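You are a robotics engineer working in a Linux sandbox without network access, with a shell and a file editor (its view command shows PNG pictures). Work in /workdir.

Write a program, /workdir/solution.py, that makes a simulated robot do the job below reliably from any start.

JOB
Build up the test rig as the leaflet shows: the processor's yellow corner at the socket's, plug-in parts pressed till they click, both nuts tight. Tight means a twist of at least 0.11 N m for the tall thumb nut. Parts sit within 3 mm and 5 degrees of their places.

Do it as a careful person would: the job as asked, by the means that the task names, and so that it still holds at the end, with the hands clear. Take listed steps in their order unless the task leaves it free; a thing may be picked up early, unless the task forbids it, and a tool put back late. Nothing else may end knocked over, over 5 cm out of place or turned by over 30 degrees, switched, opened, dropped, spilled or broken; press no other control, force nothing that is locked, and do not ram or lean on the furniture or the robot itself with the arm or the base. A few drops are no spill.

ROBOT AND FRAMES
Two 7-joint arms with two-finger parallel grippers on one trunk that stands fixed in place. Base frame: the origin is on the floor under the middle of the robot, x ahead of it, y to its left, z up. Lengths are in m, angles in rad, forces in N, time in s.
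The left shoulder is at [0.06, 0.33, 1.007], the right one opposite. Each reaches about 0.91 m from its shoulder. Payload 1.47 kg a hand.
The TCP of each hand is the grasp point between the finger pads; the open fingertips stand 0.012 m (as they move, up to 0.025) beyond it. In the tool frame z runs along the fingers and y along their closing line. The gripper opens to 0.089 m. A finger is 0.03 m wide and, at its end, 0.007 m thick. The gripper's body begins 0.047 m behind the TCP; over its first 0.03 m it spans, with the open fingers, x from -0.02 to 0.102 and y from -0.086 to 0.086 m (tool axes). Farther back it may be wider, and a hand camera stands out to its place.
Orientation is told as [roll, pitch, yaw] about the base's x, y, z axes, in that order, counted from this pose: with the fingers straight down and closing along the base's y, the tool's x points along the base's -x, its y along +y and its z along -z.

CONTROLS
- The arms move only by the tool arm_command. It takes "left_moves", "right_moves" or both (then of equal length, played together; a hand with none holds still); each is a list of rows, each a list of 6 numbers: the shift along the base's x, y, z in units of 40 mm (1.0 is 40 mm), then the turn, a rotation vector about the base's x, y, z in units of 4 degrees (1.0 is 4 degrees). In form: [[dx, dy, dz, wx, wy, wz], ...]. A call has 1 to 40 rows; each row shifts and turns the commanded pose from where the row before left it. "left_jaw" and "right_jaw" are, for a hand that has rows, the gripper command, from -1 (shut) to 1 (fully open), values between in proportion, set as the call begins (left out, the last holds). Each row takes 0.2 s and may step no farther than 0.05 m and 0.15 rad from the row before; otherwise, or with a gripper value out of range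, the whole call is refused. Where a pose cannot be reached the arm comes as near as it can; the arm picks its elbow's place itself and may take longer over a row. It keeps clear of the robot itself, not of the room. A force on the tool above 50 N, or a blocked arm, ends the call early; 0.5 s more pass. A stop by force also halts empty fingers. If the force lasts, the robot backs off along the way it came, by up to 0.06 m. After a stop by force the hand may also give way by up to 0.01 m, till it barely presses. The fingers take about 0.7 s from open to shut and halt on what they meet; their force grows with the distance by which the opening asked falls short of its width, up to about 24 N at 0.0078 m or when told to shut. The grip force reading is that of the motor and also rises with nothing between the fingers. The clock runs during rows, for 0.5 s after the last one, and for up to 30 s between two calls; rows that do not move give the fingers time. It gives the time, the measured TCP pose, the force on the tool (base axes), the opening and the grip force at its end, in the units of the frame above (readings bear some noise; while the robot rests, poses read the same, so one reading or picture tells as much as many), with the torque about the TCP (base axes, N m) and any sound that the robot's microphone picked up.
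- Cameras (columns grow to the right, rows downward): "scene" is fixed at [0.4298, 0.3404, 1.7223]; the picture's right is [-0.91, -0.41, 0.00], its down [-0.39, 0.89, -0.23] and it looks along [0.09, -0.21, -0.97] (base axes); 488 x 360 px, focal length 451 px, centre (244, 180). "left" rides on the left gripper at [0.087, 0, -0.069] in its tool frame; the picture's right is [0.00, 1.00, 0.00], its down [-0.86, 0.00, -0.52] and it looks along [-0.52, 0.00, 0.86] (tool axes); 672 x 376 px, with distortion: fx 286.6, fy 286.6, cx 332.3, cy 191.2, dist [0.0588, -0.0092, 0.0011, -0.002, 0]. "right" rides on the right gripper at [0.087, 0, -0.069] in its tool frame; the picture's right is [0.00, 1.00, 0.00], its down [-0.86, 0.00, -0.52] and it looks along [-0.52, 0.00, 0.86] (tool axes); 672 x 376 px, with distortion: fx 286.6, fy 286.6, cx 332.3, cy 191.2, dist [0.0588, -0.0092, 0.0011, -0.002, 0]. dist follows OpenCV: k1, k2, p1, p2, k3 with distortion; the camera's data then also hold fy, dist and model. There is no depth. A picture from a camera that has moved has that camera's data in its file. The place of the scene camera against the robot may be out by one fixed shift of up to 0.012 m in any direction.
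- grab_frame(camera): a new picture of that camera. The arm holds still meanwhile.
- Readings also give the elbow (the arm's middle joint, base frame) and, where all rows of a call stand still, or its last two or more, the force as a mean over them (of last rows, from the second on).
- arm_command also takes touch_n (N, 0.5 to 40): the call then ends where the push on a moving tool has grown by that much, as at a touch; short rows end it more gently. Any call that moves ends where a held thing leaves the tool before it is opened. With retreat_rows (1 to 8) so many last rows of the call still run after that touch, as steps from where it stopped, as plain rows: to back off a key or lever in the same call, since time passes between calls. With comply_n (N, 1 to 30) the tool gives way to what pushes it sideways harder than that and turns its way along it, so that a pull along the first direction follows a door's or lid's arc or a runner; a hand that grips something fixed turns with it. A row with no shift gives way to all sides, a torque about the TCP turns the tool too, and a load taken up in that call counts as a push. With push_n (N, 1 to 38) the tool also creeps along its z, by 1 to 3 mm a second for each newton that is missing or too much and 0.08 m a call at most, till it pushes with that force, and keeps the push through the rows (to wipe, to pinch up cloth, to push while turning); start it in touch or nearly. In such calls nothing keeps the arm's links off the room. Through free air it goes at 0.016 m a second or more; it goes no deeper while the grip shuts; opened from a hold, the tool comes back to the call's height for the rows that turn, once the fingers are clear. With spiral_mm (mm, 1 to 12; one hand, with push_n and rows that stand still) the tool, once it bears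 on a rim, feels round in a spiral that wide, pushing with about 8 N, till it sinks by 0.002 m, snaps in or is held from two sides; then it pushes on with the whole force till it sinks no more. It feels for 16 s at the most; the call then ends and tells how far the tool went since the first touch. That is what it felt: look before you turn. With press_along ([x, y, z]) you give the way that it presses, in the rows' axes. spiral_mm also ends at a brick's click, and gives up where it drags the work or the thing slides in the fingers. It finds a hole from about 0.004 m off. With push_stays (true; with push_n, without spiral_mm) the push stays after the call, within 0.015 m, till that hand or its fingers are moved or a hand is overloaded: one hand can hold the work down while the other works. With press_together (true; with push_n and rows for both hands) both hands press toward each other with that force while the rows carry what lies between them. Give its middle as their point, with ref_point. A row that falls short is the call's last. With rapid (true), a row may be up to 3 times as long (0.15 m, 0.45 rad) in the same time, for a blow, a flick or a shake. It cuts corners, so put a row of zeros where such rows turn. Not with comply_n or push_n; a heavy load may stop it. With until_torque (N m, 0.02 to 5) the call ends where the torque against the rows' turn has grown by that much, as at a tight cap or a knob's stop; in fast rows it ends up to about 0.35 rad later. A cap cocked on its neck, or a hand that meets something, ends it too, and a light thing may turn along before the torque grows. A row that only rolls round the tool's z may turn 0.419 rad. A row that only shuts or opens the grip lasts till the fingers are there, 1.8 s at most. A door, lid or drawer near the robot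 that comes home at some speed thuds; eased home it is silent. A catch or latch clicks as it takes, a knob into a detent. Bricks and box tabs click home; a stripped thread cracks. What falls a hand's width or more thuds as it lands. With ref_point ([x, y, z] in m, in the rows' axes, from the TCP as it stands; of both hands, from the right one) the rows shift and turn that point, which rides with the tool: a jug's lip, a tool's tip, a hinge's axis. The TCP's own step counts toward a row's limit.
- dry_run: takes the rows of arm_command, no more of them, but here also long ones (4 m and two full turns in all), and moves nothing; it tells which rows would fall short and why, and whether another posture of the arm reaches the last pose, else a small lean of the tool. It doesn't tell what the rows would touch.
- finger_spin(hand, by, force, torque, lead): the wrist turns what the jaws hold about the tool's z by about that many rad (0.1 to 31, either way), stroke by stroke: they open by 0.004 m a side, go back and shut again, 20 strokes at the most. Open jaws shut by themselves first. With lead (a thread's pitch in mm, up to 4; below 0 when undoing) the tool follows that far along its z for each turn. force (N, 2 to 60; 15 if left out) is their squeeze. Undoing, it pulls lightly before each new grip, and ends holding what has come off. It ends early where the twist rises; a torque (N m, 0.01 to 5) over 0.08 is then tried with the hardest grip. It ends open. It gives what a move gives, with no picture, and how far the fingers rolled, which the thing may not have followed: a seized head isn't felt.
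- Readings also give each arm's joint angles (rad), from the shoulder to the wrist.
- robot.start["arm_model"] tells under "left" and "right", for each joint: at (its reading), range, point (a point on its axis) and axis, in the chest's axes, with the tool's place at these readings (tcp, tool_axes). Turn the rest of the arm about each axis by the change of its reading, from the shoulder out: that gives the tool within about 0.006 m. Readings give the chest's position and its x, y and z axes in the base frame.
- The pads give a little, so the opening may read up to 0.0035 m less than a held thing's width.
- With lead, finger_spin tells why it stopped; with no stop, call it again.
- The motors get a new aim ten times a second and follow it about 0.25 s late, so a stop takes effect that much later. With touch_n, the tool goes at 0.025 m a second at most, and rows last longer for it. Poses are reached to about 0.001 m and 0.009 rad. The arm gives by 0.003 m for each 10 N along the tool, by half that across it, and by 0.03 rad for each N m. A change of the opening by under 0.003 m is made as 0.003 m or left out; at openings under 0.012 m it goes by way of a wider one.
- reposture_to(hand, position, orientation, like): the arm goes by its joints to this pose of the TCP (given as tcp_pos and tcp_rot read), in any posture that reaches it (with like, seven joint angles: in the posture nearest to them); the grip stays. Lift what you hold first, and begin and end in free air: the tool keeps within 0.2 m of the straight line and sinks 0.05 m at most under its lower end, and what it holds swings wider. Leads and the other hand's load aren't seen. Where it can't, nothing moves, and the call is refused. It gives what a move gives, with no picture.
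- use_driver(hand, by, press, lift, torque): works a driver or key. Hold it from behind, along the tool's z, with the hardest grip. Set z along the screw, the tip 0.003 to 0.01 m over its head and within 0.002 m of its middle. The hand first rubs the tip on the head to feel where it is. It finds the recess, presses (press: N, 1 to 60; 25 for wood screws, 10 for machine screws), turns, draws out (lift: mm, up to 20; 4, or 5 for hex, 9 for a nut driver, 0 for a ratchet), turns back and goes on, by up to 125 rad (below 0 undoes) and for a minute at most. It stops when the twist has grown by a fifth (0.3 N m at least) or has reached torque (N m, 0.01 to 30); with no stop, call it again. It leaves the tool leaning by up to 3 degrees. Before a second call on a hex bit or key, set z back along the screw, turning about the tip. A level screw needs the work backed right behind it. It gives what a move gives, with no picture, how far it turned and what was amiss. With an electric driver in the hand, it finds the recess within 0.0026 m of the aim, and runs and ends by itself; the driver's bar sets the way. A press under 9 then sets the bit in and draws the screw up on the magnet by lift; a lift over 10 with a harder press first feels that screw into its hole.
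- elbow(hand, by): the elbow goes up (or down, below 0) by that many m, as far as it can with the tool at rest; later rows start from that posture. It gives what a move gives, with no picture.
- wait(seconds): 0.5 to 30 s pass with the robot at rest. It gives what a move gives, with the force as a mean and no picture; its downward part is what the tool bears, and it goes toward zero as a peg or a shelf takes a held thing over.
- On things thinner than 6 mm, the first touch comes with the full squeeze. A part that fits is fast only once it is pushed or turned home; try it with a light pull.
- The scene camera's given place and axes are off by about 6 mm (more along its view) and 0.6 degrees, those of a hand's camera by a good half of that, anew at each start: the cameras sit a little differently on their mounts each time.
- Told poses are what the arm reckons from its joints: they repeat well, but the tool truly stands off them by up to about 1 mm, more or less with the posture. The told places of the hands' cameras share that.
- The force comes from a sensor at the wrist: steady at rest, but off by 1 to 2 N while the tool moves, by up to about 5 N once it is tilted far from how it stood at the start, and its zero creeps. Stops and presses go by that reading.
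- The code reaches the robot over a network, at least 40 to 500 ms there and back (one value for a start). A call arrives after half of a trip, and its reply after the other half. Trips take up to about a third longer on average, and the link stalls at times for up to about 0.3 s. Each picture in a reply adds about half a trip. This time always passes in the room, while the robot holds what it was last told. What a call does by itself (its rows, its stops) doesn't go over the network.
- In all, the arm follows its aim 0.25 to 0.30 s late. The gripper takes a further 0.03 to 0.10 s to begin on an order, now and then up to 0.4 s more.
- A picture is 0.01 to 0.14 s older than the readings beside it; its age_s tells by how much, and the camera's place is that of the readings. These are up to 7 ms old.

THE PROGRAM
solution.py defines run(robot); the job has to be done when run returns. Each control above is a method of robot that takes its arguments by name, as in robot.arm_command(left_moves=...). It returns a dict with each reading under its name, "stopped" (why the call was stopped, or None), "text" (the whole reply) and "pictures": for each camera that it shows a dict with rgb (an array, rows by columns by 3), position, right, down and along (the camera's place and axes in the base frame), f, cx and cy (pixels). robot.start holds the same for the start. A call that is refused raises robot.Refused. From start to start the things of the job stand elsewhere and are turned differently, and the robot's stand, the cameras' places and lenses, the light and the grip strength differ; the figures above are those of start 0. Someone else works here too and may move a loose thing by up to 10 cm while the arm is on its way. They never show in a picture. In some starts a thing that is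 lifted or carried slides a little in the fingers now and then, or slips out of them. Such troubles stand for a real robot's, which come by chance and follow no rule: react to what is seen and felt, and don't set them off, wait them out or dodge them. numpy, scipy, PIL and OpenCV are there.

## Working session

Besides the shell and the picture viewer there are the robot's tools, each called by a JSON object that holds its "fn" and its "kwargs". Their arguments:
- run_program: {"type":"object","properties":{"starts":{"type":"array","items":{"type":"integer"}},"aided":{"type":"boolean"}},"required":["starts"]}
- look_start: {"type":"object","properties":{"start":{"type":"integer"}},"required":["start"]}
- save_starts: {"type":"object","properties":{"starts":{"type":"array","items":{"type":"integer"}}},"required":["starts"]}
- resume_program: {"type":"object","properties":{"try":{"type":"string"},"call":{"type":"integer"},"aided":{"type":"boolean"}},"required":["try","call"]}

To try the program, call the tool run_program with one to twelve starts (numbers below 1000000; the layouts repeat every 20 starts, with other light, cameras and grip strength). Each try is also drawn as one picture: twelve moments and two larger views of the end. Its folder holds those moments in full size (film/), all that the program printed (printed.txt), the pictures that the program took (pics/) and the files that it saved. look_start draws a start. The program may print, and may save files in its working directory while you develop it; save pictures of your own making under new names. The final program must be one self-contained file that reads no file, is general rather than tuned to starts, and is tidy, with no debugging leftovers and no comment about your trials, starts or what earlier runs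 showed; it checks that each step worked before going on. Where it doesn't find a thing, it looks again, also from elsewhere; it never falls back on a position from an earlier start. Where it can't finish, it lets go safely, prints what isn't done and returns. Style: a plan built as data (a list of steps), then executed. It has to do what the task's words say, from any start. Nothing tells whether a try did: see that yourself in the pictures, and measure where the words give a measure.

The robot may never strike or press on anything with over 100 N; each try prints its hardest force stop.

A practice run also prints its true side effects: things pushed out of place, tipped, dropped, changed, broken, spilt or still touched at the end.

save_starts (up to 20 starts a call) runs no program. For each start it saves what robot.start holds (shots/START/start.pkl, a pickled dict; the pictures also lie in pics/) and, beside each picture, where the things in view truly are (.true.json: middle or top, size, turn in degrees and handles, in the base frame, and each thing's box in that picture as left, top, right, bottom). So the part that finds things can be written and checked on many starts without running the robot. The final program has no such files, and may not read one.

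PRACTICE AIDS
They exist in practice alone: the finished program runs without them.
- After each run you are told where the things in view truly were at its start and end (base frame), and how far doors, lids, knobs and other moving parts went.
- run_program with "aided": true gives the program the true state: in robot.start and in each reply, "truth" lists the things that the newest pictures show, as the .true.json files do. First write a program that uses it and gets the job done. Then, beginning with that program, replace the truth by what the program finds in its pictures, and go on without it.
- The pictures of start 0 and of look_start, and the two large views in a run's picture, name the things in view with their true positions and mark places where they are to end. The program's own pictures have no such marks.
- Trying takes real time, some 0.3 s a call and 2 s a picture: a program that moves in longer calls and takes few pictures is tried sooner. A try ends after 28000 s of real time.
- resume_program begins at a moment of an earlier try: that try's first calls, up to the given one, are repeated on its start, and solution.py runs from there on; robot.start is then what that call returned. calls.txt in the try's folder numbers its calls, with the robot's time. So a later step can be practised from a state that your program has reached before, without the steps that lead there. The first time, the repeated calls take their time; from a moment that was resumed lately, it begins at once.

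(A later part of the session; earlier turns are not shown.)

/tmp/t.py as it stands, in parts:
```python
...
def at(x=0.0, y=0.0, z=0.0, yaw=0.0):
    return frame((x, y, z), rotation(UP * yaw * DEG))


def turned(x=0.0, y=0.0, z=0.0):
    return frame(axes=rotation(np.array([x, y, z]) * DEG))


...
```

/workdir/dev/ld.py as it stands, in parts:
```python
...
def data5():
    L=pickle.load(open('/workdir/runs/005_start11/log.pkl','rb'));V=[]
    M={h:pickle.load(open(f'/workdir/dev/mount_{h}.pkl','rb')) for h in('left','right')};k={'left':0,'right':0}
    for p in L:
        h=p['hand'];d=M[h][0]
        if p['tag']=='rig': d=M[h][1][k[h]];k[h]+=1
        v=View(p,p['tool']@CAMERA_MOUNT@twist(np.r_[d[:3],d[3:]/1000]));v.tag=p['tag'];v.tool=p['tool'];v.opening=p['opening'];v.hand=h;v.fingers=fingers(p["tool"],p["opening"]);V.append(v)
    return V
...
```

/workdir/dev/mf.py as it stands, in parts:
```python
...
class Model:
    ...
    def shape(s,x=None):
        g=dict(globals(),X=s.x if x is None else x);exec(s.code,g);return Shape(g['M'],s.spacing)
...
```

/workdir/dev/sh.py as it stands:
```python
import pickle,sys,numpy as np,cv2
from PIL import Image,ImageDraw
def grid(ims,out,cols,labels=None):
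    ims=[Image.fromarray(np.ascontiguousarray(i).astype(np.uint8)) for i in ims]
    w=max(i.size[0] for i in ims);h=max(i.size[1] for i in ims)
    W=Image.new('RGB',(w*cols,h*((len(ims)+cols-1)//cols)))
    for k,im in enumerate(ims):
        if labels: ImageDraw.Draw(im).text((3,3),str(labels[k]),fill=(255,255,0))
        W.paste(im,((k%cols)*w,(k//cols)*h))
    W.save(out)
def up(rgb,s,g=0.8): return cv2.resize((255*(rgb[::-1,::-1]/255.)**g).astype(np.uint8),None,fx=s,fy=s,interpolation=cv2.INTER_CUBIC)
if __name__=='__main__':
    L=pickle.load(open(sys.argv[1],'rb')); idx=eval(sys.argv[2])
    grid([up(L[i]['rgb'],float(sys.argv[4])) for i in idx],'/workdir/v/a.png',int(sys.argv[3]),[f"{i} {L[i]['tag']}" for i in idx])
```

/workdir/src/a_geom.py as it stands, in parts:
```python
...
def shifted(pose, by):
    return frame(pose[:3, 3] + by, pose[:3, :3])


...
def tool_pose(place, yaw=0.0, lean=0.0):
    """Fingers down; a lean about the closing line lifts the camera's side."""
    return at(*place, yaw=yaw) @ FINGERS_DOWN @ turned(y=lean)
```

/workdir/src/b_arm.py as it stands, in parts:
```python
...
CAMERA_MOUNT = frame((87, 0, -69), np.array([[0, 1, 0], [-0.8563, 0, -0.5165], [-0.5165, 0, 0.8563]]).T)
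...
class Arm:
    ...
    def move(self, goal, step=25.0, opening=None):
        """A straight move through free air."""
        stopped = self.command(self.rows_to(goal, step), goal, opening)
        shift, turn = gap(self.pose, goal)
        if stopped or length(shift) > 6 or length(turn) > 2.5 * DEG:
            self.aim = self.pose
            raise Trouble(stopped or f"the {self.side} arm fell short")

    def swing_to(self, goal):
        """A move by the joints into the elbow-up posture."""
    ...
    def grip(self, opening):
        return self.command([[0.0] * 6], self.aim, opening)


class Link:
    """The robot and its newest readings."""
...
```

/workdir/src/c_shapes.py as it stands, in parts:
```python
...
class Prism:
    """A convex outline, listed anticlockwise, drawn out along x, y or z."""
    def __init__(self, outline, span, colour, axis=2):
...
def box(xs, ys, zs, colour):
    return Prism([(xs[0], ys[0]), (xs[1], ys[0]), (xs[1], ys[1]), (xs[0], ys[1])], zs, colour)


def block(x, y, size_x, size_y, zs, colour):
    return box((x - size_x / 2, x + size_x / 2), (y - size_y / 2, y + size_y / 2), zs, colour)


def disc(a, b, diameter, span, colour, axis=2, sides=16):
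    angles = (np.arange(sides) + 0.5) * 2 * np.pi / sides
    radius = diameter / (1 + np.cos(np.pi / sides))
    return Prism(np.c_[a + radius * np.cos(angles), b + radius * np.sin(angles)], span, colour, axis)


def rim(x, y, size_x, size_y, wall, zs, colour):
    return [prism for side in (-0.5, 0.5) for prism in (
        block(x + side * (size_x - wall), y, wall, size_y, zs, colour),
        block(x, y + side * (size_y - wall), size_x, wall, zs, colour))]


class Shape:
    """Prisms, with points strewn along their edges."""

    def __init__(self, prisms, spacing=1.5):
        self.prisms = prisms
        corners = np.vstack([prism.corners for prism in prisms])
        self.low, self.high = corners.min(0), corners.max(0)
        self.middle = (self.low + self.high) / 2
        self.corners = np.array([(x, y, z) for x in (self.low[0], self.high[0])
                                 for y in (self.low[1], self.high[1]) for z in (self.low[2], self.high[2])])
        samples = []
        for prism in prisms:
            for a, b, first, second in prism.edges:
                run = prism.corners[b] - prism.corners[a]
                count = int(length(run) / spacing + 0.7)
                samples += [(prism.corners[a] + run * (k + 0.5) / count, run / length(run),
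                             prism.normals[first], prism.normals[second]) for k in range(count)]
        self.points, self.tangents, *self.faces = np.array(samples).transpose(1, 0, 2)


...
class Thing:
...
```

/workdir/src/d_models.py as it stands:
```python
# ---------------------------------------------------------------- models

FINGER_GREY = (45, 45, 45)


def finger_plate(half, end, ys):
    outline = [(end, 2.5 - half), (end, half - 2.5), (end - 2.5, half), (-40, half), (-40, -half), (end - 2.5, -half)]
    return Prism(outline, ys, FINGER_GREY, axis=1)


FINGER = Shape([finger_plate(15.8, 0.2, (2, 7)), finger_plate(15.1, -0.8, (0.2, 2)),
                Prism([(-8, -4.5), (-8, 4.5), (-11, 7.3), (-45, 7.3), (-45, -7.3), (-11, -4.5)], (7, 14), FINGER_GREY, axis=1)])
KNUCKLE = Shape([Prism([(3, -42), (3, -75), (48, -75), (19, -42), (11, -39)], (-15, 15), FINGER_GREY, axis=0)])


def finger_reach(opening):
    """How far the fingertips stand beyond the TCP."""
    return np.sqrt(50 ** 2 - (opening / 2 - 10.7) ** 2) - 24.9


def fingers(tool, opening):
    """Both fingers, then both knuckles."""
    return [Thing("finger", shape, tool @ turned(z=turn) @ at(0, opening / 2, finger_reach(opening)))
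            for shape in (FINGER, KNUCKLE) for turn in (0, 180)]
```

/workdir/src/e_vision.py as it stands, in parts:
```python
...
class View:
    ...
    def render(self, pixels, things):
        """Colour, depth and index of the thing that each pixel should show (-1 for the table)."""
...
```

View /workdir/v/a.png

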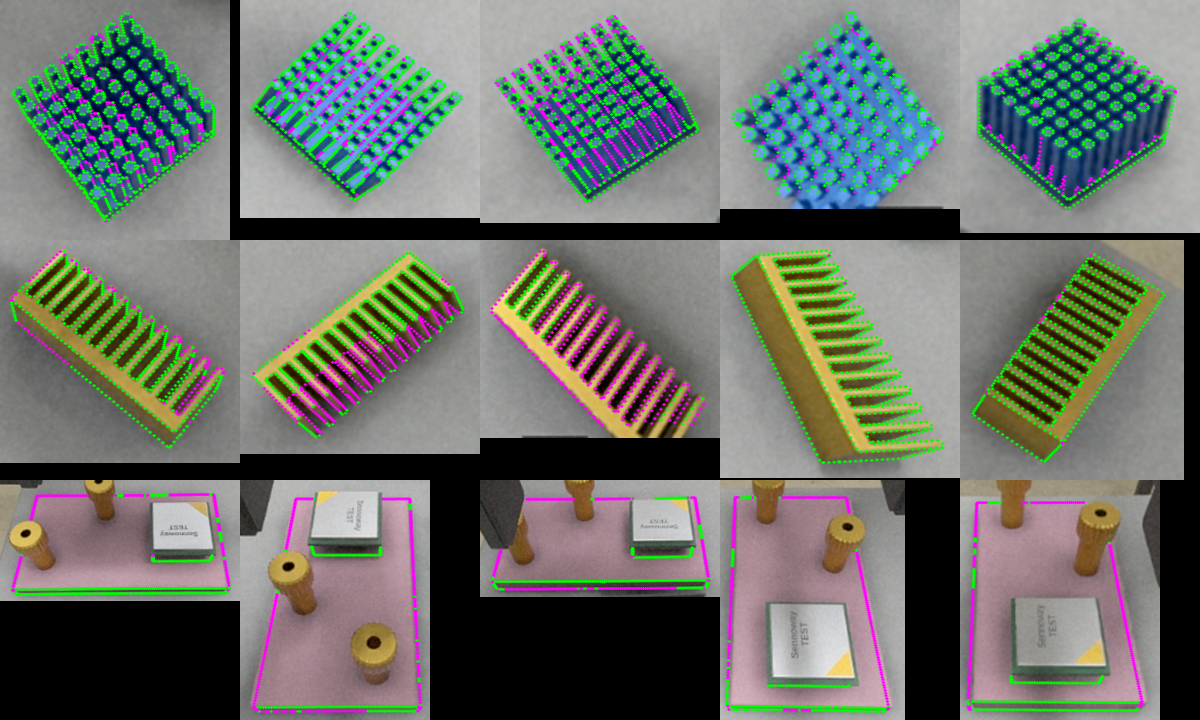

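```bash
cd /workdir && python3 - <<'E'
s=open('src/c_shapes.py').read()
s=s.replace('''    def __init__(self, prisms, spacing=1.5):
        self.prisms = prisms
''','''    def __init__(self, prisms, spacing=1.5, shades=()):
        self.prisms = [*prisms, *shades]  # shades only darken; they have no edges
''')
open('src/c_shapes.py','w').write(s)
s=open('src/d_models.py').read()
s+='''BLACK, HOLE, WHITE, STEEL = (62, 62, 68), (15, 15, 18), (235, 235, 228), (190, 190, 192)
YELLOW, BRASS, PINK, POCKET = (240, 198, 62), (205, 170, 65), (192, 142, 165), (150, 115, 130)
BOARD_TOP = 17.4


def slot(x, y, size_x, size_y, top, colour, inside):
    return [block(x, y, size_x, size_y, (BOARD_TOP, top), colour),
            block(x, y, size_x - 4.2, size_y - 4.2, (top, top + 0.1), inside)]


def seat_rim(x, y, size_x, size_y):
    return [*rim(x, y, size_x, size_y, 2.3, (BOARD_TOP, 20.5), (40, 40, 44)),
            block(x, y, size_x - 2, size_y - 2, (BOARD_TOP, 18.6), (80, 78, 88))]


def socket_corner(sx, sy):
    colour = YELLOW if (sx, sy) == (-1, 1) else WHITE
    return [block(-36 + 22.25 * sx, 12 + 18 * sy, 3.1, 11.6, (22.3, 25.6), colour),
            block(-36 + 18 * sx, 12 + 22.25 * sy, 11.6, 3.1, (22.3, 25.6), colour)]


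SIGNS = [(-1, -1), (-1, 1), (1, -1), (1, 1)]
RIG = Shape([
    block(0, 0, 236, 210, (0, 6.7), (100, 105, 120)), block(0, 0, 220.4, 190, (16, BOARD_TOP), (50, 90, 65)),
    *[disc(105 * sx, 90 * sy, 5.1, (BOARD_TOP, 18.7), WHITE, sides=8) for sx, sy in SIGNS],
    block(-36, 12, 48.8, 48.8, (BOARD_TOP, 22.3), WHITE), block(-36, 12, 35.7, 35.7, (22.3, 22.4), (95, 85, 70)),
    *[prism for signs in SIGNS for prism in socket_corner(*signs)],
    *[prism for y in (-30, 54) for prism in (disc(-36, y, 8.5, (BOARD_TOP, 26.4), STEEL, sides=6),
                                              disc(-36, y, 3.9, (26.4, 39), STEEL, sides=8))],
    *seat_rim(15, 12, 16.7, 52.7), *seat_rim(55, -22, 32.8, 32.8),
    *slot(99, 18, 8, 91.4, 27.9, WHITE, (130, 130, 120)), *slot(60, 54, 8, 28, 27.9, WHITE, (130, 130, 120)),
    *slot(66, -73, 8, 26.4, 25.9, BLACK, HOLE),
    *slot(-30, -62, 139.8, 8, 25.9, BLACK, HOLE), *slot(-30, -84, 139.8, 8, 25.9, BLACK, HOLE),
    *slot(-96, 72, 9, 16.4, 26.8, BLACK, HOLE), *slot(-96, 38, 10.8, 14.4, 26.8, (205, 70, 65), (80, 18, 18)),
    *slot(-96, 3, 9, 22.4, 26.8, (135, 80, 175), (45, 20, 65)),
    *slot(-96, -36, 9, 19.4, 26.8, (75, 115, 205), (20, 35, 80)),
    *[block(x, 87, 17.1, 15, (BOARD_TOP, 30.5), (185, 185, 195)) for x in range(-61, 12, 24)],
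    *[disc(31, y, 4.8, (BOARD_TOP, 23.7), (110, 110, 115), sides=8) for y in range(7, 71, 9)]], 2.5)

HOLDER = Shape([block(0, 0, 289.2, 159, (0, 8), PINK), *[block(*pocket, (8, 14.2), POCKET) for pocket in (
    (-120.3, 43, 10.6, 19.2), (-120.3, -37, 12.2, 17.3), (-70.3, 43, 10.7, 25.2), (-70.3, -37, 10.7, 22.3),
    (-20.1, 0, 10.1, 142.7), (21.9, 0, 10.1, 142.7), (68.1, -47, 10.1, 29.3), (68.1, 38, 10.1, 30.9),
    (120, 6, 10.1, 94.5))]], 2.5)
TRAY = Shape([box((-36.5, 37), (-103, 27.2), (0, 8), PINK), block(0, 0, 36.5, 36.5, (8, 18), PINK)], 2.5)

LONG_SINK = Shape([block(0, 0, 11.8, 48.2, (0, 3.6), BRASS),
                   *[block(0, 3.9 * k, 11.8, 1.4, (3.6, 18), BRASS) for k in range(-6, 7)]],
                  shades=[block(0, 0, 2, 46, (3.6, 14), (70, 55, 20))])
SQUARE_SINK = Shape([block(0, 0, 28, 28, (0, 2.8), (45, 95, 170)),
                     *[block(x, y, 1.8, 1.8, (2.8, 14.8), (85, 150, 225))
                       for x in np.linspace(-13.15, 13.15, 8) for y in np.linspace(-13.15, 13.15, 8)]], 2.0)
PROCESSOR = Shape([block(0, 0, 40.3, 40.3, (0, 2.5), (55, 115, 80)), block(0, 0, 35.4, 35.4, (2.5, 4.6), (195, 195, 198)),
                   Prism([(-17.1, 17.1), (-17.1, 5.2), (-5.2, 17.1)], (4.6, 4.7), YELLOW)])
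COOLER = Shape([block(0, 0, 19.3, 103.5, (0, 2.8), (225, 225, 225)), block(0, 0, 55, 55, (0, 20), (165, 165, 170)),
                *[disc(0, y, 6.6, (2.8, 2.9), (130, 130, 130), sides=12) for y in (-42, 42)],
                *rim(0, 0, 55.2, 55.2, 2.2, (20, 23.7), (65, 65, 70))])
NUT = Shape([disc(0, 0, 12.7, (0, 22.7), (190, 125, 50)), disc(0, 0, 17.8, (22.7, 32.7), (215, 175, 65)),
             disc(0, 0, 5.1, (32.7, 32.8), (25, 15, 5), sides=8)], 1.2)
FAN = Shape([Prism([(25, -22.2), (25, 22.2), (22.2, 25), (-22.2, 25), (-25, 22.2), (-25, -22.2), (-22.2, -25), (22.2, -25)],
                   (0, 11.5), (80, 80, 84)),
             disc(0, 0, 20.1, (11.5, 11.6), (215, 135, 85)), disc(0, 0, 16, (11.5, 11.65), (95, 95, 100)),
             *[disc(20.2 * sx, 20.2 * sy, 2.7, (11.5, 11.6), HOLE, sides=8) for sx, sy in SIGNS]],
            shades=[disc(0, 0, 44, (11.5, 11.55), (150, 85, 45))])
MEMORY = Shape([block(0, 0, 1.4, 133, (0, 8), (40, 40, 40)), block(0, 0, 5.7, 132.4, (7.2, 34), (225, 45, 40)),
                *[block(0, 58.3 - 6 * k, 6.6, 3.1, (22.4, 34.1), (95, 95, 100)) for k in range(5)]])
BEEPER = Shape([block(0, 0, 2.5, 10, (0, 8), (30, 30, 30)), disc(0, 0, 13.2, (8, 21.3), (60, 65, 68)),
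                disc(0, 0, 2.1, (21.3, 21.4), WHITE, sides=8)], 1.2)
STARTER = Shape([block(0, 0, 4, 7.5, (0, 8), (30, 30, 30)), block(0, 0, 13.9, 13.9, (8, 19.4), (215, 215, 212)),
                 disc(0, 0, 9.5, (19.4, 22.3), (235, 85, 85))], 1.2)
DISPLAY = Shape([block(0, 0, 2.5, 16, (0, 8), (30, 30, 30)), block(0, 0, 1.7, 25.6, (7.5, 34.6), (125, 75, 190)),
                 box((-4.9, -0.8), (-9.7, 9.7), (14.3, 29.4), (55, 60, 62))], 1.2)
CLOCK = Shape([block(0, 0, 2.5, 13, (0, 8), (30, 30, 30)), block(0, 0, 1.7, 23.7, (7.3, 35.4), (75, 115, 205)),
               disc(0, 22, 19.4, (-5, -1.7), (200, 195, 195), axis=0)], 1.2)
GRAPHICS = Shape([block(0, 0, 1.6, 85, (0, 8), (70, 70, 75)), box((-0.8, 0.8), (-74.6, 61.9), (7.7, 64.2), (80, 80, 85)),
                  box((-11.9, 3.1), (61.7, 62.4), (8.4, 69.3), STEEL), box((-4.8, -0.8), (-65.4, 47.8), (14, 59.7), (215, 215, 225)),
                  box((-11.8, -4.8), (-67.5, 49.8), (11.1, 59.9), (105, 110, 125)),
                  disc(-10.9, 35.7, 42.6, (-11.9, -11.8), (30, 30, 32), axis=0),
                  disc(-10.9, 35.7, 15.5, (-12, -11.8), (80, 160, 100), axis=0)], 2.0)
NETWORK = Shape([block(0, 0, 1.6, 21.5, (0, 9), (70, 140, 85)), box((-0.8, 0.8), (-36, 25.9), (8.2, 52.2), (70, 140, 85)),
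                 box((-12.9, 3.3), (25.9, 26.5), (8.6, 59.9), STEEL), box((-12.8, -0.8), (8, 25.9), (22.5, 37.6), STEEL),
                 box((-1.9, -0.8), (-18.4, -4.1), (21.9, 35.2), (55, 55, 58))])
FLASH = Shape([block(0, 0, 1.4, 20, (0, 7), (30, 30, 30)), block(0, 0, 4.6, 21.5, (7, 80), (235, 140, 35)),
               block(-2.35, 0, 0.1, 15.7, (20.5, 72.1), (50, 50, 55))])


'''
open('src/d_models.py','w').write(s)
E
cat >> dev/ld.py <<'E'
def world5():
    TP=at(379.5,183.3,740,2.31);TT=at(275,-206.8,740)
    L=[('rig',RIG,at(380.5,-30.3,740,-3.22)),('holder',HOLDER,TP),('tray',TRAY,TT),('long',LONG_SINK,at(409.46,-288.7,746,5.5)@turned(y=90)),('square',SQUARE_SINK,at(538.14,-195.5,740,-4.6)),
    ('cpu',PROCESSOR,TT@at(0,0,18)),('cooler',COOLER,at(359.6,-214.1,740,1.33)),('nut',NUT,at(254.7,-257.6,748)),('nut2',NUT,at(293,-293.7,748)),('fan',FAN,at(475.4,-222.2,740,11.45)),
    ('m1',MEMORY,TP@at(-20,0,8)),('m2',MEMORY,TP@at(22,0,8)),('beeper',BEEPER,TP@at(-120,43,8)),('start',STARTER,TP@at(-120,-37,8)),('display',DISPLAY,TP@at(-70.2,43,8)@turned(y=-1.5)),('clock',CLOCK,TP@at(-70.2,-37,8)@turned(y=-1)),
    ('gfx',GRAPHICS,TP@at(120,6,8)@turned(y=-1.8)),('net',NETWORK,TP@at(68.2,38,8)@turned(y=-2)),('flash',FLASH,TP@at(68.2,-47,8)@turned(y=-1.7))]
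    return [Thing(*l) for l in L]
E
cd dev && cat > col.py <<'E'
from ld import *
import collections,time
A=data5()[:46];W=world5()
px=np.stack(np.meshgrid(np.arange(0,672,1.),np.arange(0,376,1.)),-1)
C=collections.defaultdict(list)
for k in (1,2,8,12,15,20,22,24,27,31,34,35,37,40,42,44):
    v=A[k];t0=time.time();c,d,o=v.render(px,W+v.fingers)
    key=(np.round(c)@[1,256,65536]).astype(np.float32);pure=cv2.erode(key,np.ones((3,3)))==cv2.dilate(key,np.ones((3,3)))
    im=v.image;g=(o<0)&(np.ptp(im,axis=2)<22)&(im.mean(2)>110);tab=np.median(im[g],0);print(k,tab,round(time.time()-t0,1),end='; ')
    for oo in np.unique(o):
        if oo<0 or oo>=len(W): continue
        for kk in np.unique(key[(o==oo)&pure]):
            m=(o==oo)&pure&(key==kk)
            if m.sum()>8: C[(W[oo].name,tuple(np.round(c[m][0]).astype(int).tolist()))].append((np.median(im[m],0)*TABLE_GREY/tab,v.hand))
print()
for t in W:
    if t.name in('m2','nut2'): continue
    for col in {tuple(p.colour) for p in t.shape.prisms}:
        out=''
        for f in(1,.62):
            l=C.get((t.name,tuple(np.round(np.array(col)*f).astype(int).tolist())),[])
            out+=' | '+' '.join(h[0]+str(np.median([a for a,b in l if b==h],0).astype(int)) for h in('left','right') if any(b==h for a,b in l))
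        if len(out)>8: print(t.name,np.array(col).astype(int),out)
E
python3 col.py
```

```text
1 [139. 139. 137.] 0.3; 2 [150. 150. 148.] 0.3; 8 [156. 157. 156.] 0.3; 12 [159. 159. 157.] 0.2; 15 [146. 147. 145.] 0.2; 20 [146. 147. 145.] 1.1; 22 [159. 159. 158.] 0.2; 24 [153. 154. 151.] 0.2; 27 [151. 157. 159.] 0.3; 31 [151. 157. 160.] 0.3; 34 [145. 150. 153.] 0.2; 35 [164. 171. 173.] 0.7; 37 [151. 157. 159.] 0.2; 40 [149. 155. 157.] 0.2; 42 [159. 166. 168.] 0.2; 44 [144. 150. 152.] 1.6; 
rig [110 110 115]  | l[119 119 122] r[128 129 134] | l[12 21 16] r[13 24 17]
rig [190 190 192]  | l[129 130 127] r[147 149 147] | l[48 57 48] r[33 45 35]
rig [135  80 175]  | l[125  92 160] r[124  91 157] | l[42 27 53] r[36 23 49]
rig [50 90 65]  | l[61 84 68] r[64 84 70] | 
rig [80 78 88]  | l[72 73 78] r[72 73 77] | 
rig [ 75 115 205]  | l[ 85 117 194] r[ 73 110 190] | l[16 32 59] r[17 33 63]
rig [235 235 228]  | l[240 236 229] r[213 212 208] | l[87 88 81] r[73 74 66]
rig [100 105 120]  | l[79 83 89] r[76 79 86] | l[47 47 49] r[42 42 43]
rig [95 85 70]  | l[103  94  84] r[67 62 54] | 
rig [80 18 18]  | l[78 24 23] r[68 29 29] | 
rig [130 130 120]  | l[142 140 132] r[137 135 127] | 
rig [45 20 65]  | l[55 35 74] r[47 32 61] | 
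rig [15 15 18]  | l[15 15 17] r[13 13 14] | 
rig [20 35 80]  | l[27 44 83] r[23 33 75] | 
rig [240 198  62]  | l[188 155  73] r[222 183  84] | l[157 121  27] r[120  93  34]
rig [185 185 195]  | l[164 164 169] r[173 173 177] | l[30 41 34] r[28 38 31]
rig [205  70  65]  | l[181  78  76] r[207  94  91] | l[73 23 19] r[69 22 18]
rig [62 62 68]  | l[67 69 72] r[73 74 78] | l[15 17 17] r[12 15 14]
rig [40 40 44]  | l[42 43 47] r[39 39 41] | l[ 8 13 12] r[ 5 10  7]
holder [150 115 130]  | l[99 68 74] r[106  68  74] | l[62 40 46] r[71 46 52]
holder [192 142 165]  | l[152 113 124] r[191 146 160] | l[76 57 60] r[74 55 59]
tray [192 142 165]  | l[185 142 155] r[166 125 137] | l[74 57 61] r[59 44 47]
long [205 170  65]  | r[187 152  64] | r[49 37 10]
long [70 55 20]  | r[19 10  0] | 
square [ 45  95 170]  | r[ 54 117 212] | r[16 34 63]
square [ 85 150 225]  | r[ 70 143 244] | r[12 32 76]
cpu [240 198  62]  | l[263 216  75] r[241 194  66] | 
cpu [ 55 115  80]  | l[59 82 64] r[55 67 57] | l[44 63 48] r[32 46 33]
cpu [195 195 198]  | l[168 168 165] r[168 168 166] | l[109 116 106] r[87 88 81]
cooler [130 130 130]  | l[65 66 65] r[67 68 66] | 
cooler [65 65 70]  | l[85 86 90] r[63 64 66] | l[29 29 30] r[25 25 25]
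cooler [165 165 170]  | l[ 99 100 102] r[126 128 132] | l[111 112 112] r[ 98  98 100]
cooler [225 225 225]  | l[151 153 153] r[187 189 189] | l[87 88 87] r[72 71 68]
nut [25 15  5]  | r[10  3  0] | 
nut [215 175  65]  | l[152 121  57] r[153 122  53] | l[113  72  23] r[103  62  22]
nut [190 125  50]  |  | l[127  75  25] r[107  60  20]
fan [215 135  85]  | r[195 120  82] | 
fan [ 95  95 100]  | l[64 62 64] r[64 63 66] | 
fan [80 80 84]  | l[62 61 62] r[62 59 60] | l[32 32 32] r[31 31 30]
fan [15 15 18]  | r[8 5 8] | 
fan [150  85  45]  | l[82 37 21] r[96 50 27] | 
m1 [225  45  40]  | l[167  42  40] r[173  44  41] | l[105  23  26] r[126  29  32]
m1 [ 95  95 100]  | l[79 59 62] | l[50 27 31]
beeper [60 65 68]  | l[56 56 59] | l[33 26 29] r[34 26 29]
start [215 215 212]  | l[215 206 202] r[245 230 223] | l[116 102  99] r[141 125 121]
start [235  85  85]  | l[222  85  81] r[239  77  72] | l[149  49  47] r[146  50  48]
display [55 60 62]  | l[56 55 60] | l[52 35 38]
display [125  75 190]  | l[ 94  69 115] | l[61 38 65]
clock [200 195 195]  | l[162 161 164] | l[122  89  98] r[169 122 135]
clock [ 75 115 205]  | l[ 90 102 173] r[ 90 111 200] | l[39 41 71] r[58 55 91]
gfx [215 215 225]  | l[162 164 169] r[139 144 148] | 
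gfx [80 80 85]  | l[101  99 104] | l[19 21 22] r[16 14 15]
gfx [ 80 160 100]  |  | l[44 82 52] r[50 70 48]
gfx [190 190 192]  |  | l[36 33 34]
gfx [105 110 125]  | l[70 73 80] r[ 93  99 109] | l[40 36 41] r[41 37 41]
gfx [30 30 32]  |  | l[17 14 15] r[17 14 17]
net [190 190 192]  | l[143 143 144] | l[85 79 77]
net [ 70 140  85]  | l[60 98 71] | l[47 55 43] r[54 60 48]
net [55 55 58]  |  | l[36 26 30] r[33 25 27]
flash [50 50 55]  |  | l[28 25 26] r[30 25 27]
flash [235 140  35]  | l[224 127  53] r[203 120  62] | l[121  55  31] r[137  56  18]
```

```bash
cd /workdir && cat > dev/e5.py <<'E'
import pickle,time
def run(robot):
    link=Link(robot); A={s:Arm(link,s) for s in('left','right')}; log=[];t0=time.time()
    def snap(a,tag):
        p=robot.grab_frame(camera=a.side)['pictures'][a.side]
        log.append(dict(p,hand=a.side,tag=tag,tool=a.pose,opening=a.opening))
    def overhead(x,y):
        tool=tool_pose((0,0,0),180,31); return shifted(tool,np.array((x,y,1140))-(tool@CAMERA_MOUNT)[:3,3])
    try:
        for s,y in(('left',200),('right',-160)):
            a=A[s]
            if s=='left': A['right'].swing_to(tool_pose((330,-480,1000),90))
            a.swing_to(overhead(430,y)); snap(a,'survey')
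            a.move(overhead(540,y),45,opening=20); a.grip(20); snap(a,'survey')
            a.move(overhead(700,y),45); snap(a,'survey')
            if s=='left': a.swing_to(tool_pose((330,480,1000),-90))
        print(link.reply['time'],time.time()-t0,t0%1000)
    finally:
        pickle.dump(log,open('log.pkl','wb'))
E
cat src/a_geom.py src/b_arm.py dev/e5.py > solution.py
```

```text
(no output)
```

{"fn": "run_program", "kwargs": {"starts": [0,4,6,9,13,17]}}

```text
start 0: the program ran to its end; ended at 25 s after 16 calls; force stops 0; side effects: none; picture: runs/006_start0/film.png
truly, at the start (base frame, m): test rig middle [0.565, 0.115, 0.76], turned -90.0 degrees; test processor middle [0.426, -0.039, 0.76], turned -91.0 degrees; processor cooler middle [0.551, -0.09, 0.752], turned 20.0 degrees; memory module middle [0.545, 0.324, 0.765], turned 178.0 degrees; memory module middle [0.587, 0.322, 0.765], turned 178.0 degrees; graphics card middle [0.679, 0.319, 0.783], turned -92.0 degrees; network card middle [0.628, 0.355, 0.778], turned -92.0 degrees; flash drive middle [0.63, 0.274, 0.788], turned -92.0 degrees; round beeper middle [0.446, 0.37, 0.758], turned -92.0 degrees; start module middle [0.443, 0.29, 0.759], turned -92.0 degrees; code display middle [0.494, 0.369, 0.765], turned -92.0 degrees; clock module middle [0.492, 0.289, 0.765], turned -92.0 degrees; square heat sink middle [0.412, 0.15, 0.747], turned -100.0 degrees; long heat sink middle [0.746, -0.027, 0.746], turned 117.0 degrees; tall thumb nut middle [0.405, -0.09, 0.764], turned 89.0 degrees; tall thumb nut middle [0.442, -0.126, 0.764], turned 89.0 degrees
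truly, at the end (base frame, m): test rig middle [0.565, 0.115, 0.76], turned -90.0 degrees; test processor middle [0.426, -0.039, 0.76], turned -91.0 degrees; processor cooler middle [0.551, -0.09, 0.752], turned 20.0 degrees; memory module middle [0.545, 0.324, 0.765], turned 178.0 degrees; memory module middle [0.587, 0.322, 0.765], turned 178.0 degrees; graphics card middle [0.679, 0.319, 0.783], turned -92.0 degrees; network card middle [0.628, 0.355, 0.778], turned -92.0 degrees; flash drive middle [0.63, 0.274, 0.788], turned -92.0 degrees; round beeper middle [0.446, 0.37, 0.758], turned -92.0 degrees; start module middle [0.443, 0.29, 0.759], turned -92.0 degrees; code display middle [0.494, 0.369, 0.765], turned -92.0 degrees; clock module middle [0.492, 0.289, 0.765], turned -92.0 degrees; square heat sink middle [0.412, 0.15, 0.747], turned -100.0 degrees; long heat sink middle [0.746, -0.027, 0.746], turned 117.0 degrees; tall thumb nut middle [0.405, -0.09, 0.764], turned 89.0 degrees; tall thumb nut middle [0.442, -0.126, 0.764], turned 89.0 degrees
24.5 24.505671977996826 903.533195734024

start 4: the program ran to its end; ended at 22 s after 16 calls; force stops 0; side effects: none; picture: runs/006_start4/film.png
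truly, at the start (base frame, m): test rig middle [0.597, 0.076, 0.76], turned -89.0 degrees; test processor middle [0.505, -0.103, 0.76], turned -87.0 degrees; processor cooler middle [0.653, -0.112, 0.752], turned 114.0 degrees; memory module middle [0.63, 0.301, 0.765], turned -179.0 degrees; memory module middle [0.672, 0.302, 0.765], turned -179.0 degrees; graphics card middle [0.764, 0.304, 0.783], turned -89.0 degrees; network card middle [0.711, 0.336, 0.778], turned -89.0 degrees; flash drive middle [0.718, 0.256, 0.788], turned -89.0 degrees; round beeper middle [0.529, 0.342, 0.758], turned -89.0 degrees; start module middle [0.53, 0.262, 0.759], turned -89.0 degrees; code display middle [0.577, 0.343, 0.765], turned -89.0 degrees; clock module middle [0.579, 0.263, 0.765], turned -89.0 degrees; square heat sink middle [0.811, -0.179, 0.747], turned -59.0 degrees; long heat sink middle [0.784, 0.124, 0.746], turned -164.0 degrees; tall thumb nut middle [0.488, -0.155, 0.764], turned 93.0 degrees; tall thumb nut middle [0.528, -0.189, 0.764], turned 93.0 degrees
truly, at the end (base frame, m): test rig middle [0.597, 0.076, 0.76], turned -89.0 degrees; test processor middle [0.505, -0.103, 0.76], turned -87.0 degrees; processor cooler middle [0.653, -0.112, 0.752], turned 114.0 degrees; memory module middle [0.63, 0.301, 0.765], turned -179.0 degrees; memory module middle [0.672, 0.302, 0.765], turned -179.0 degrees; graphics card middle [0.764, 0.304, 0.783], turned -89.0 degrees; network card middle [0.711, 0.336, 0.778], turned -89.0 degrees; flash drive middle [0.718, 0.256, 0.788], turned -89.0 degrees; round beeper middle [0.529, 0.342, 0.758], turned -89.0 degrees; start module middle [0.53, 0.262, 0.759], turned -89.0 degrees; code display middle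 [0.577, 0.343, 0.765], turned -89.0 degrees; clock module middle [0.579, 0.263, 0.765], turned -89.0 degrees; square heat sink middle [0.811, -0.179, 0.747], turned -59.0 degrees; long heat sink middle [0.784, 0.124, 0.746], turned -164.0 degrees; tall thumb nut middle [0.488, -0.155, 0.764], turned 93.0 degrees; tall thumb nut middle [0.528, -0.189, 0.764], turned 93.0 degrees
21.4 19.54092264175415 928.3435349464417

start 6: the program ran to its end; ended at 28 s after 16 calls; force stops 0; side effects: none; picture: runs/006_start6/film.png
truly, at the start (base frame, m): test rig middle [0.6, -0.083, 0.76], turned -89.0 degrees; test processor middle [0.42, -0.196, 0.76], turned -88.0 degrees; processor cooler middle [0.52, -0.292, 0.752], turned -98.0 degrees; memory module middle [0.581, 0.143, 0.765], turned 179.0 degrees; memory module middle [0.623, 0.142, 0.765], turned 179.0 degrees; graphics card middle [0.715, 0.14, 0.783], turned -91.0 degrees; network card middle [0.664, 0.174, 0.778], turned -91.0 degrees; flash drive middle [0.667, 0.094, 0.788], turned -91.0 degrees; round beeper middle [0.482, 0.188, 0.758], turned -91.0 degrees; start module middle [0.48, 0.108, 0.759], turned -91.0 degrees; code display middle [0.53, 0.187, 0.765], turned -91.0 degrees; clock module middle [0.528, 0.107, 0.765], turned -91.0 degrees; square heat sink middle [0.729, -0.315, 0.747], turned -70.0 degrees; long heat sink middle [0.732, -0.259, 0.746], turned 153.0 degrees; tall thumb nut middle [0.402, -0.248, 0.764], turned 92.0 degrees; tall thumb nut middle [0.441, -0.282, 0.764], turned 92.0 degrees
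truly, at the end (base frame, m): test rig middle [0.6, -0.083, 0.76], turned -89.0 degrees; test processor middle [0.42, -0.196, 0.76], turned -88.0 degrees; processor cooler middle [0.52, -0.292, 0.752], turned -98.0 degrees; memory module middle [0.581, 0.143, 0.765], turned 179.0 degrees; memory module middle [0.623, 0.142, 0.765], turned 179.0 degrees; graphics card middle [0.715, 0.14, 0.783], turned -91.0 degrees; network card middle [0.664, 0.174, 0.778], turned -91.0 degrees; flash drive middle [0.667, 0.094, 0.788], turned -91.0 degrees; round beeper middle [0.482, 0.188, 0.758], turned -91.0 degrees; start module middle [0.48, 0.108, 0.759], turned -91.0 degrees; code display middle [0.53, 0.187, 0.765], turned -91.0 degrees; clock module middle [0.528, 0.107, 0.765], turned -91.0 degrees; square heat sink middle [0.729, -0.315, 0.747], turned -70.0 degrees; long heat sink middle [0.732, -0.259, 0.746], turned 153.0 degrees; tall thumb nut middle [0.402, -0.248, 0.764], turned 92.0 degrees; tall thumb nut middle [0.441, -0.282, 0.764], turned 92.0 degrees
27.2 22.965628385543823 929.6575865745544

start 9: the program ran to its end; ended at 28 s after 16 calls; force stops 0; side effects: none; picture: runs/006_start9/film.png
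truly, at the start (base frame, m): test rig middle [0.417, 0.07, 0.76], turned -91.0 degrees; test processor middle [0.283, -0.087, 0.76], turned -90.0 degrees; processor cooler middle [0.392, -0.155, 0.752], turned -93.0 degrees; memory module middle [0.43, 0.286, 0.765], turned -177.0 degrees; memory module middle [0.472, 0.288, 0.765], turned -177.0 degrees; graphics card middle [0.564, 0.293, 0.783], turned -87.0 degrees; network card middle [0.51, 0.324, 0.778], turned -87.0 degrees; flash drive middle [0.519, 0.244, 0.788], turned -87.0 degrees; round beeper middle [0.328, 0.324, 0.758], turned -87.0 degrees; start module middle [0.332, 0.244, 0.759], turned -87.0 degrees; code display middle [0.375, 0.326, 0.765], turned -87.0 degrees; clock module middle [0.38, 0.246, 0.765], turned -87.0 degrees; square heat sink middle [0.258, 0.045, 0.747], turned 30.0 degrees; long heat sink middle [0.365, -0.071, 0.746], turned 16.0 degrees; tall thumb nut middle [0.263, -0.138, 0.764], turned 90.0 degrees; tall thumb nut middle [0.301, -0.174, 0.764], turned 90.0 degrees
truly, at the end (base frame, m): test rig middle [0.417, 0.07, 0.76], turned -91.0 degrees; test processor middle [0.283, -0.087, 0.76], turned -90.0 degrees; processor cooler middle [0.392, -0.155, 0.752], turned -93.0 degrees; memory module middle [0.43, 0.286, 0.765], turned -177.0 degrees; memory module middle [0.472, 0.288, 0.765], turned -177.0 degrees; graphics card middle [0.564, 0.293, 0.783], turned -87.0 degrees; network card middle [0.51, 0.324, 0.778], turned -87.0 degrees; flash drive middle [0.519, 0.244, 0.788], turned -87.0 degrees; round beeper middle [0.328, 0.324, 0.758], turned -87.0 degrees; start module middle [0.332, 0.244, 0.759], turned -87.0 degrees; code display middle [0.375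, 0.326, 0.765], turned -87.0 degrees; clock module middle [0.38, 0.246, 0.765], turned -87.0 degrees; square heat sink middle [0.258, 0.045, 0.747], turned 30.0 degrees; long heat sink middle [0.365, -0.071, 0.746], turned 16.0 degrees; tall thumb nut middle [0.263, -0.138, 0.764], turned 90.0 degrees; tall thumb nut middle [0.301, -0.174, 0.764], turned 90.0 degrees
27.2 24.276291608810425 901.8090054988861

start 13: the program ran to its end; ended at 24 s after 16 calls; force stops 0; side effects: none; picture: runs/006_start13/film.png
truly, at the start (base frame, m): test rig middle [0.515, 0.115, 0.76], turned -90.0 degrees; test processor middle [0.428, -0.059, 0.76], turned -94.0 degrees; processor cooler middle [0.344, 0.059, 0.752], turned 102.0 degrees; memory module middle [0.512, 0.339, 0.765], turned 176.0 degrees; memory module middle [0.554, 0.335, 0.765], turned 176.0 degrees; graphics card middle [0.646, 0.328, 0.783], turned -94.0 degrees; network card middle [0.596, 0.366, 0.778], turned -94.0 degrees; flash drive middle [0.595, 0.285, 0.788], turned -94.0 degrees; round beeper middle [0.415, 0.389, 0.758], turned -94.0 degrees; start module middle [0.409, 0.309, 0.759], turned -94.0 degrees; code display middle [0.463, 0.385, 0.765], turned -94.0 degrees; clock module middle [0.457, 0.306, 0.765], turned -94.0 degrees; square heat sink middle [0.583, -0.155, 0.747], turned -151.0 degrees; long heat sink middle [0.683, -0.046, 0.746], turned -152.0 degrees; tall thumb nut middle [0.405, -0.108, 0.764], turned 86.0 degrees; tall thumb nut middle [0.44, -0.147, 0.764], turned 86.0 degrees
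truly, at the end (base frame, m): test rig middle [0.515, 0.115, 0.76], turned -90.0 degrees; test processor middle [0.428, -0.059, 0.76], turned -94.0 degrees; processor cooler middle [0.344, 0.059, 0.752], turned 102.0 degrees; memory module middle [0.512, 0.339, 0.765], turned 176.0 degrees; memory module middle [0.554, 0.335, 0.765], turned 176.0 degrees; graphics card middle [0.646, 0.328, 0.783], turned -94.0 degrees; network card middle [0.596, 0.366, 0.778], turned -94.0 degrees; flash drive middle [0.595, 0.285, 0.788], turned -94.0 degrees; round beeper middle [0.415, 0.389, 0.758], turned -94.0 degrees; start module middle [0.409, 0.309, 0.759], turned -94.0 degrees; code display middle [0.463, 0.385, 0.765], turned -94.0 degrees; square heat sink middle [0.583, -0.155, 0.747], turned -151.0 degrees; long heat sink middle [0.683, -0.046, 0.746], turned -152.0 degrees; tall thumb nut middle [0.405, -0.108, 0.764], turned 86.0 degrees; tall thumb nut middle [0.44, -0.147, 0.764], turned 86.0 degrees; cooler fan middle [0.59, -0.085, 0.746], turned 7.0 degrees
23.6 21.947847843170166 901.7669682502747

start 17: the program ran to its end; ended at 24 s after 16 calls; force stops 0; side effects: none; picture: runs/006_start17/film.png
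truly, at the start (base frame, m): test rig middle [0.633, 0.016, 0.76], turned -91.0 degrees; test processor middle [0.482, -0.15, 0.76], turned -101.0 degrees; processor cooler middle [0.597, -0.161, 0.752], turned -90.0 degrees; memory module middle [0.607, 0.233, 0.765], turned -179.0 degrees; memory module middle [0.649, 0.233, 0.765], turned -179.0 degrees; graphics card middle [0.742, 0.235, 0.783], turned -89.0 degrees; network card middle [0.689, 0.268, 0.778], turned -89.0 degrees; flash drive middle [0.695, 0.187, 0.788], turned -89.0 degrees; round beeper middle [0.507, 0.274, 0.758], turned -89.0 degrees; start module middle [0.508, 0.194, 0.759], turned -89.0 degrees; code display middle [0.555, 0.275, 0.765], turned -89.0 degrees; clock module middle [0.556, 0.195, 0.765], turned -89.0 degrees; square heat sink middle [0.855, -0.245, 0.747], turned -107.0 degrees; long heat sink middle [0.778, -0.148, 0.746], turned -145.0 degrees; tall thumb nut middle [0.452, -0.196, 0.764], turned 79.0 degrees; tall thumb nut middle [0.483, -0.238, 0.764], turned 79.0 degrees
truly, at the end (base frame, m): test rig middle [0.633, 0.016, 0.76], turned -91.0 degrees; test processor middle [0.482, -0.15, 0.76], turned -101.0 degrees; processor cooler middle [0.597, -0.161, 0.752], turned -90.0 degrees; memory module middle [0.607, 0.233, 0.765], turned -179.0 degrees; memory module middle [0.649, 0.233, 0.765], turned -179.0 degrees; graphics card middle [0.742, 0.235, 0.783], turned -89.0 degrees; network card middle [0.689, 0.268, 0.778], turned -89.0 degrees; flash drive middle [0.695, 0.187, 0.788], turned -89.0 degrees; round beeper middle [0.507, 0.274, 0.758], turned -89.0 degrees; start module middle [0.508, 0.194, 0.759], turned -89.0 degrees; code display middle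 [0.555, 0.275, 0.765], turned -89.0 degrees; clock module middle [0.556, 0.195, 0.765], turned -89.0 degrees; square heat sink middle [0.855, -0.245, 0.747], turned -107.0 degrees; long heat sink middle [0.778, -0.148, 0.746], turned -145.0 degrees; tall thumb nut middle [0.452, -0.196, 0.764], turned 79.0 degrees; tall thumb nut middle [0.483, -0.238, 0.764], turned 79.0 degrees
23.6 23.132819414138794 901.8708148002625
```

```bash
ls /workdir/runs
```

```text
002_start0
003_start11
004_start11
005_start11
006_start0
006_start13
006_start17
006_start4
006_start6
006_start9
```

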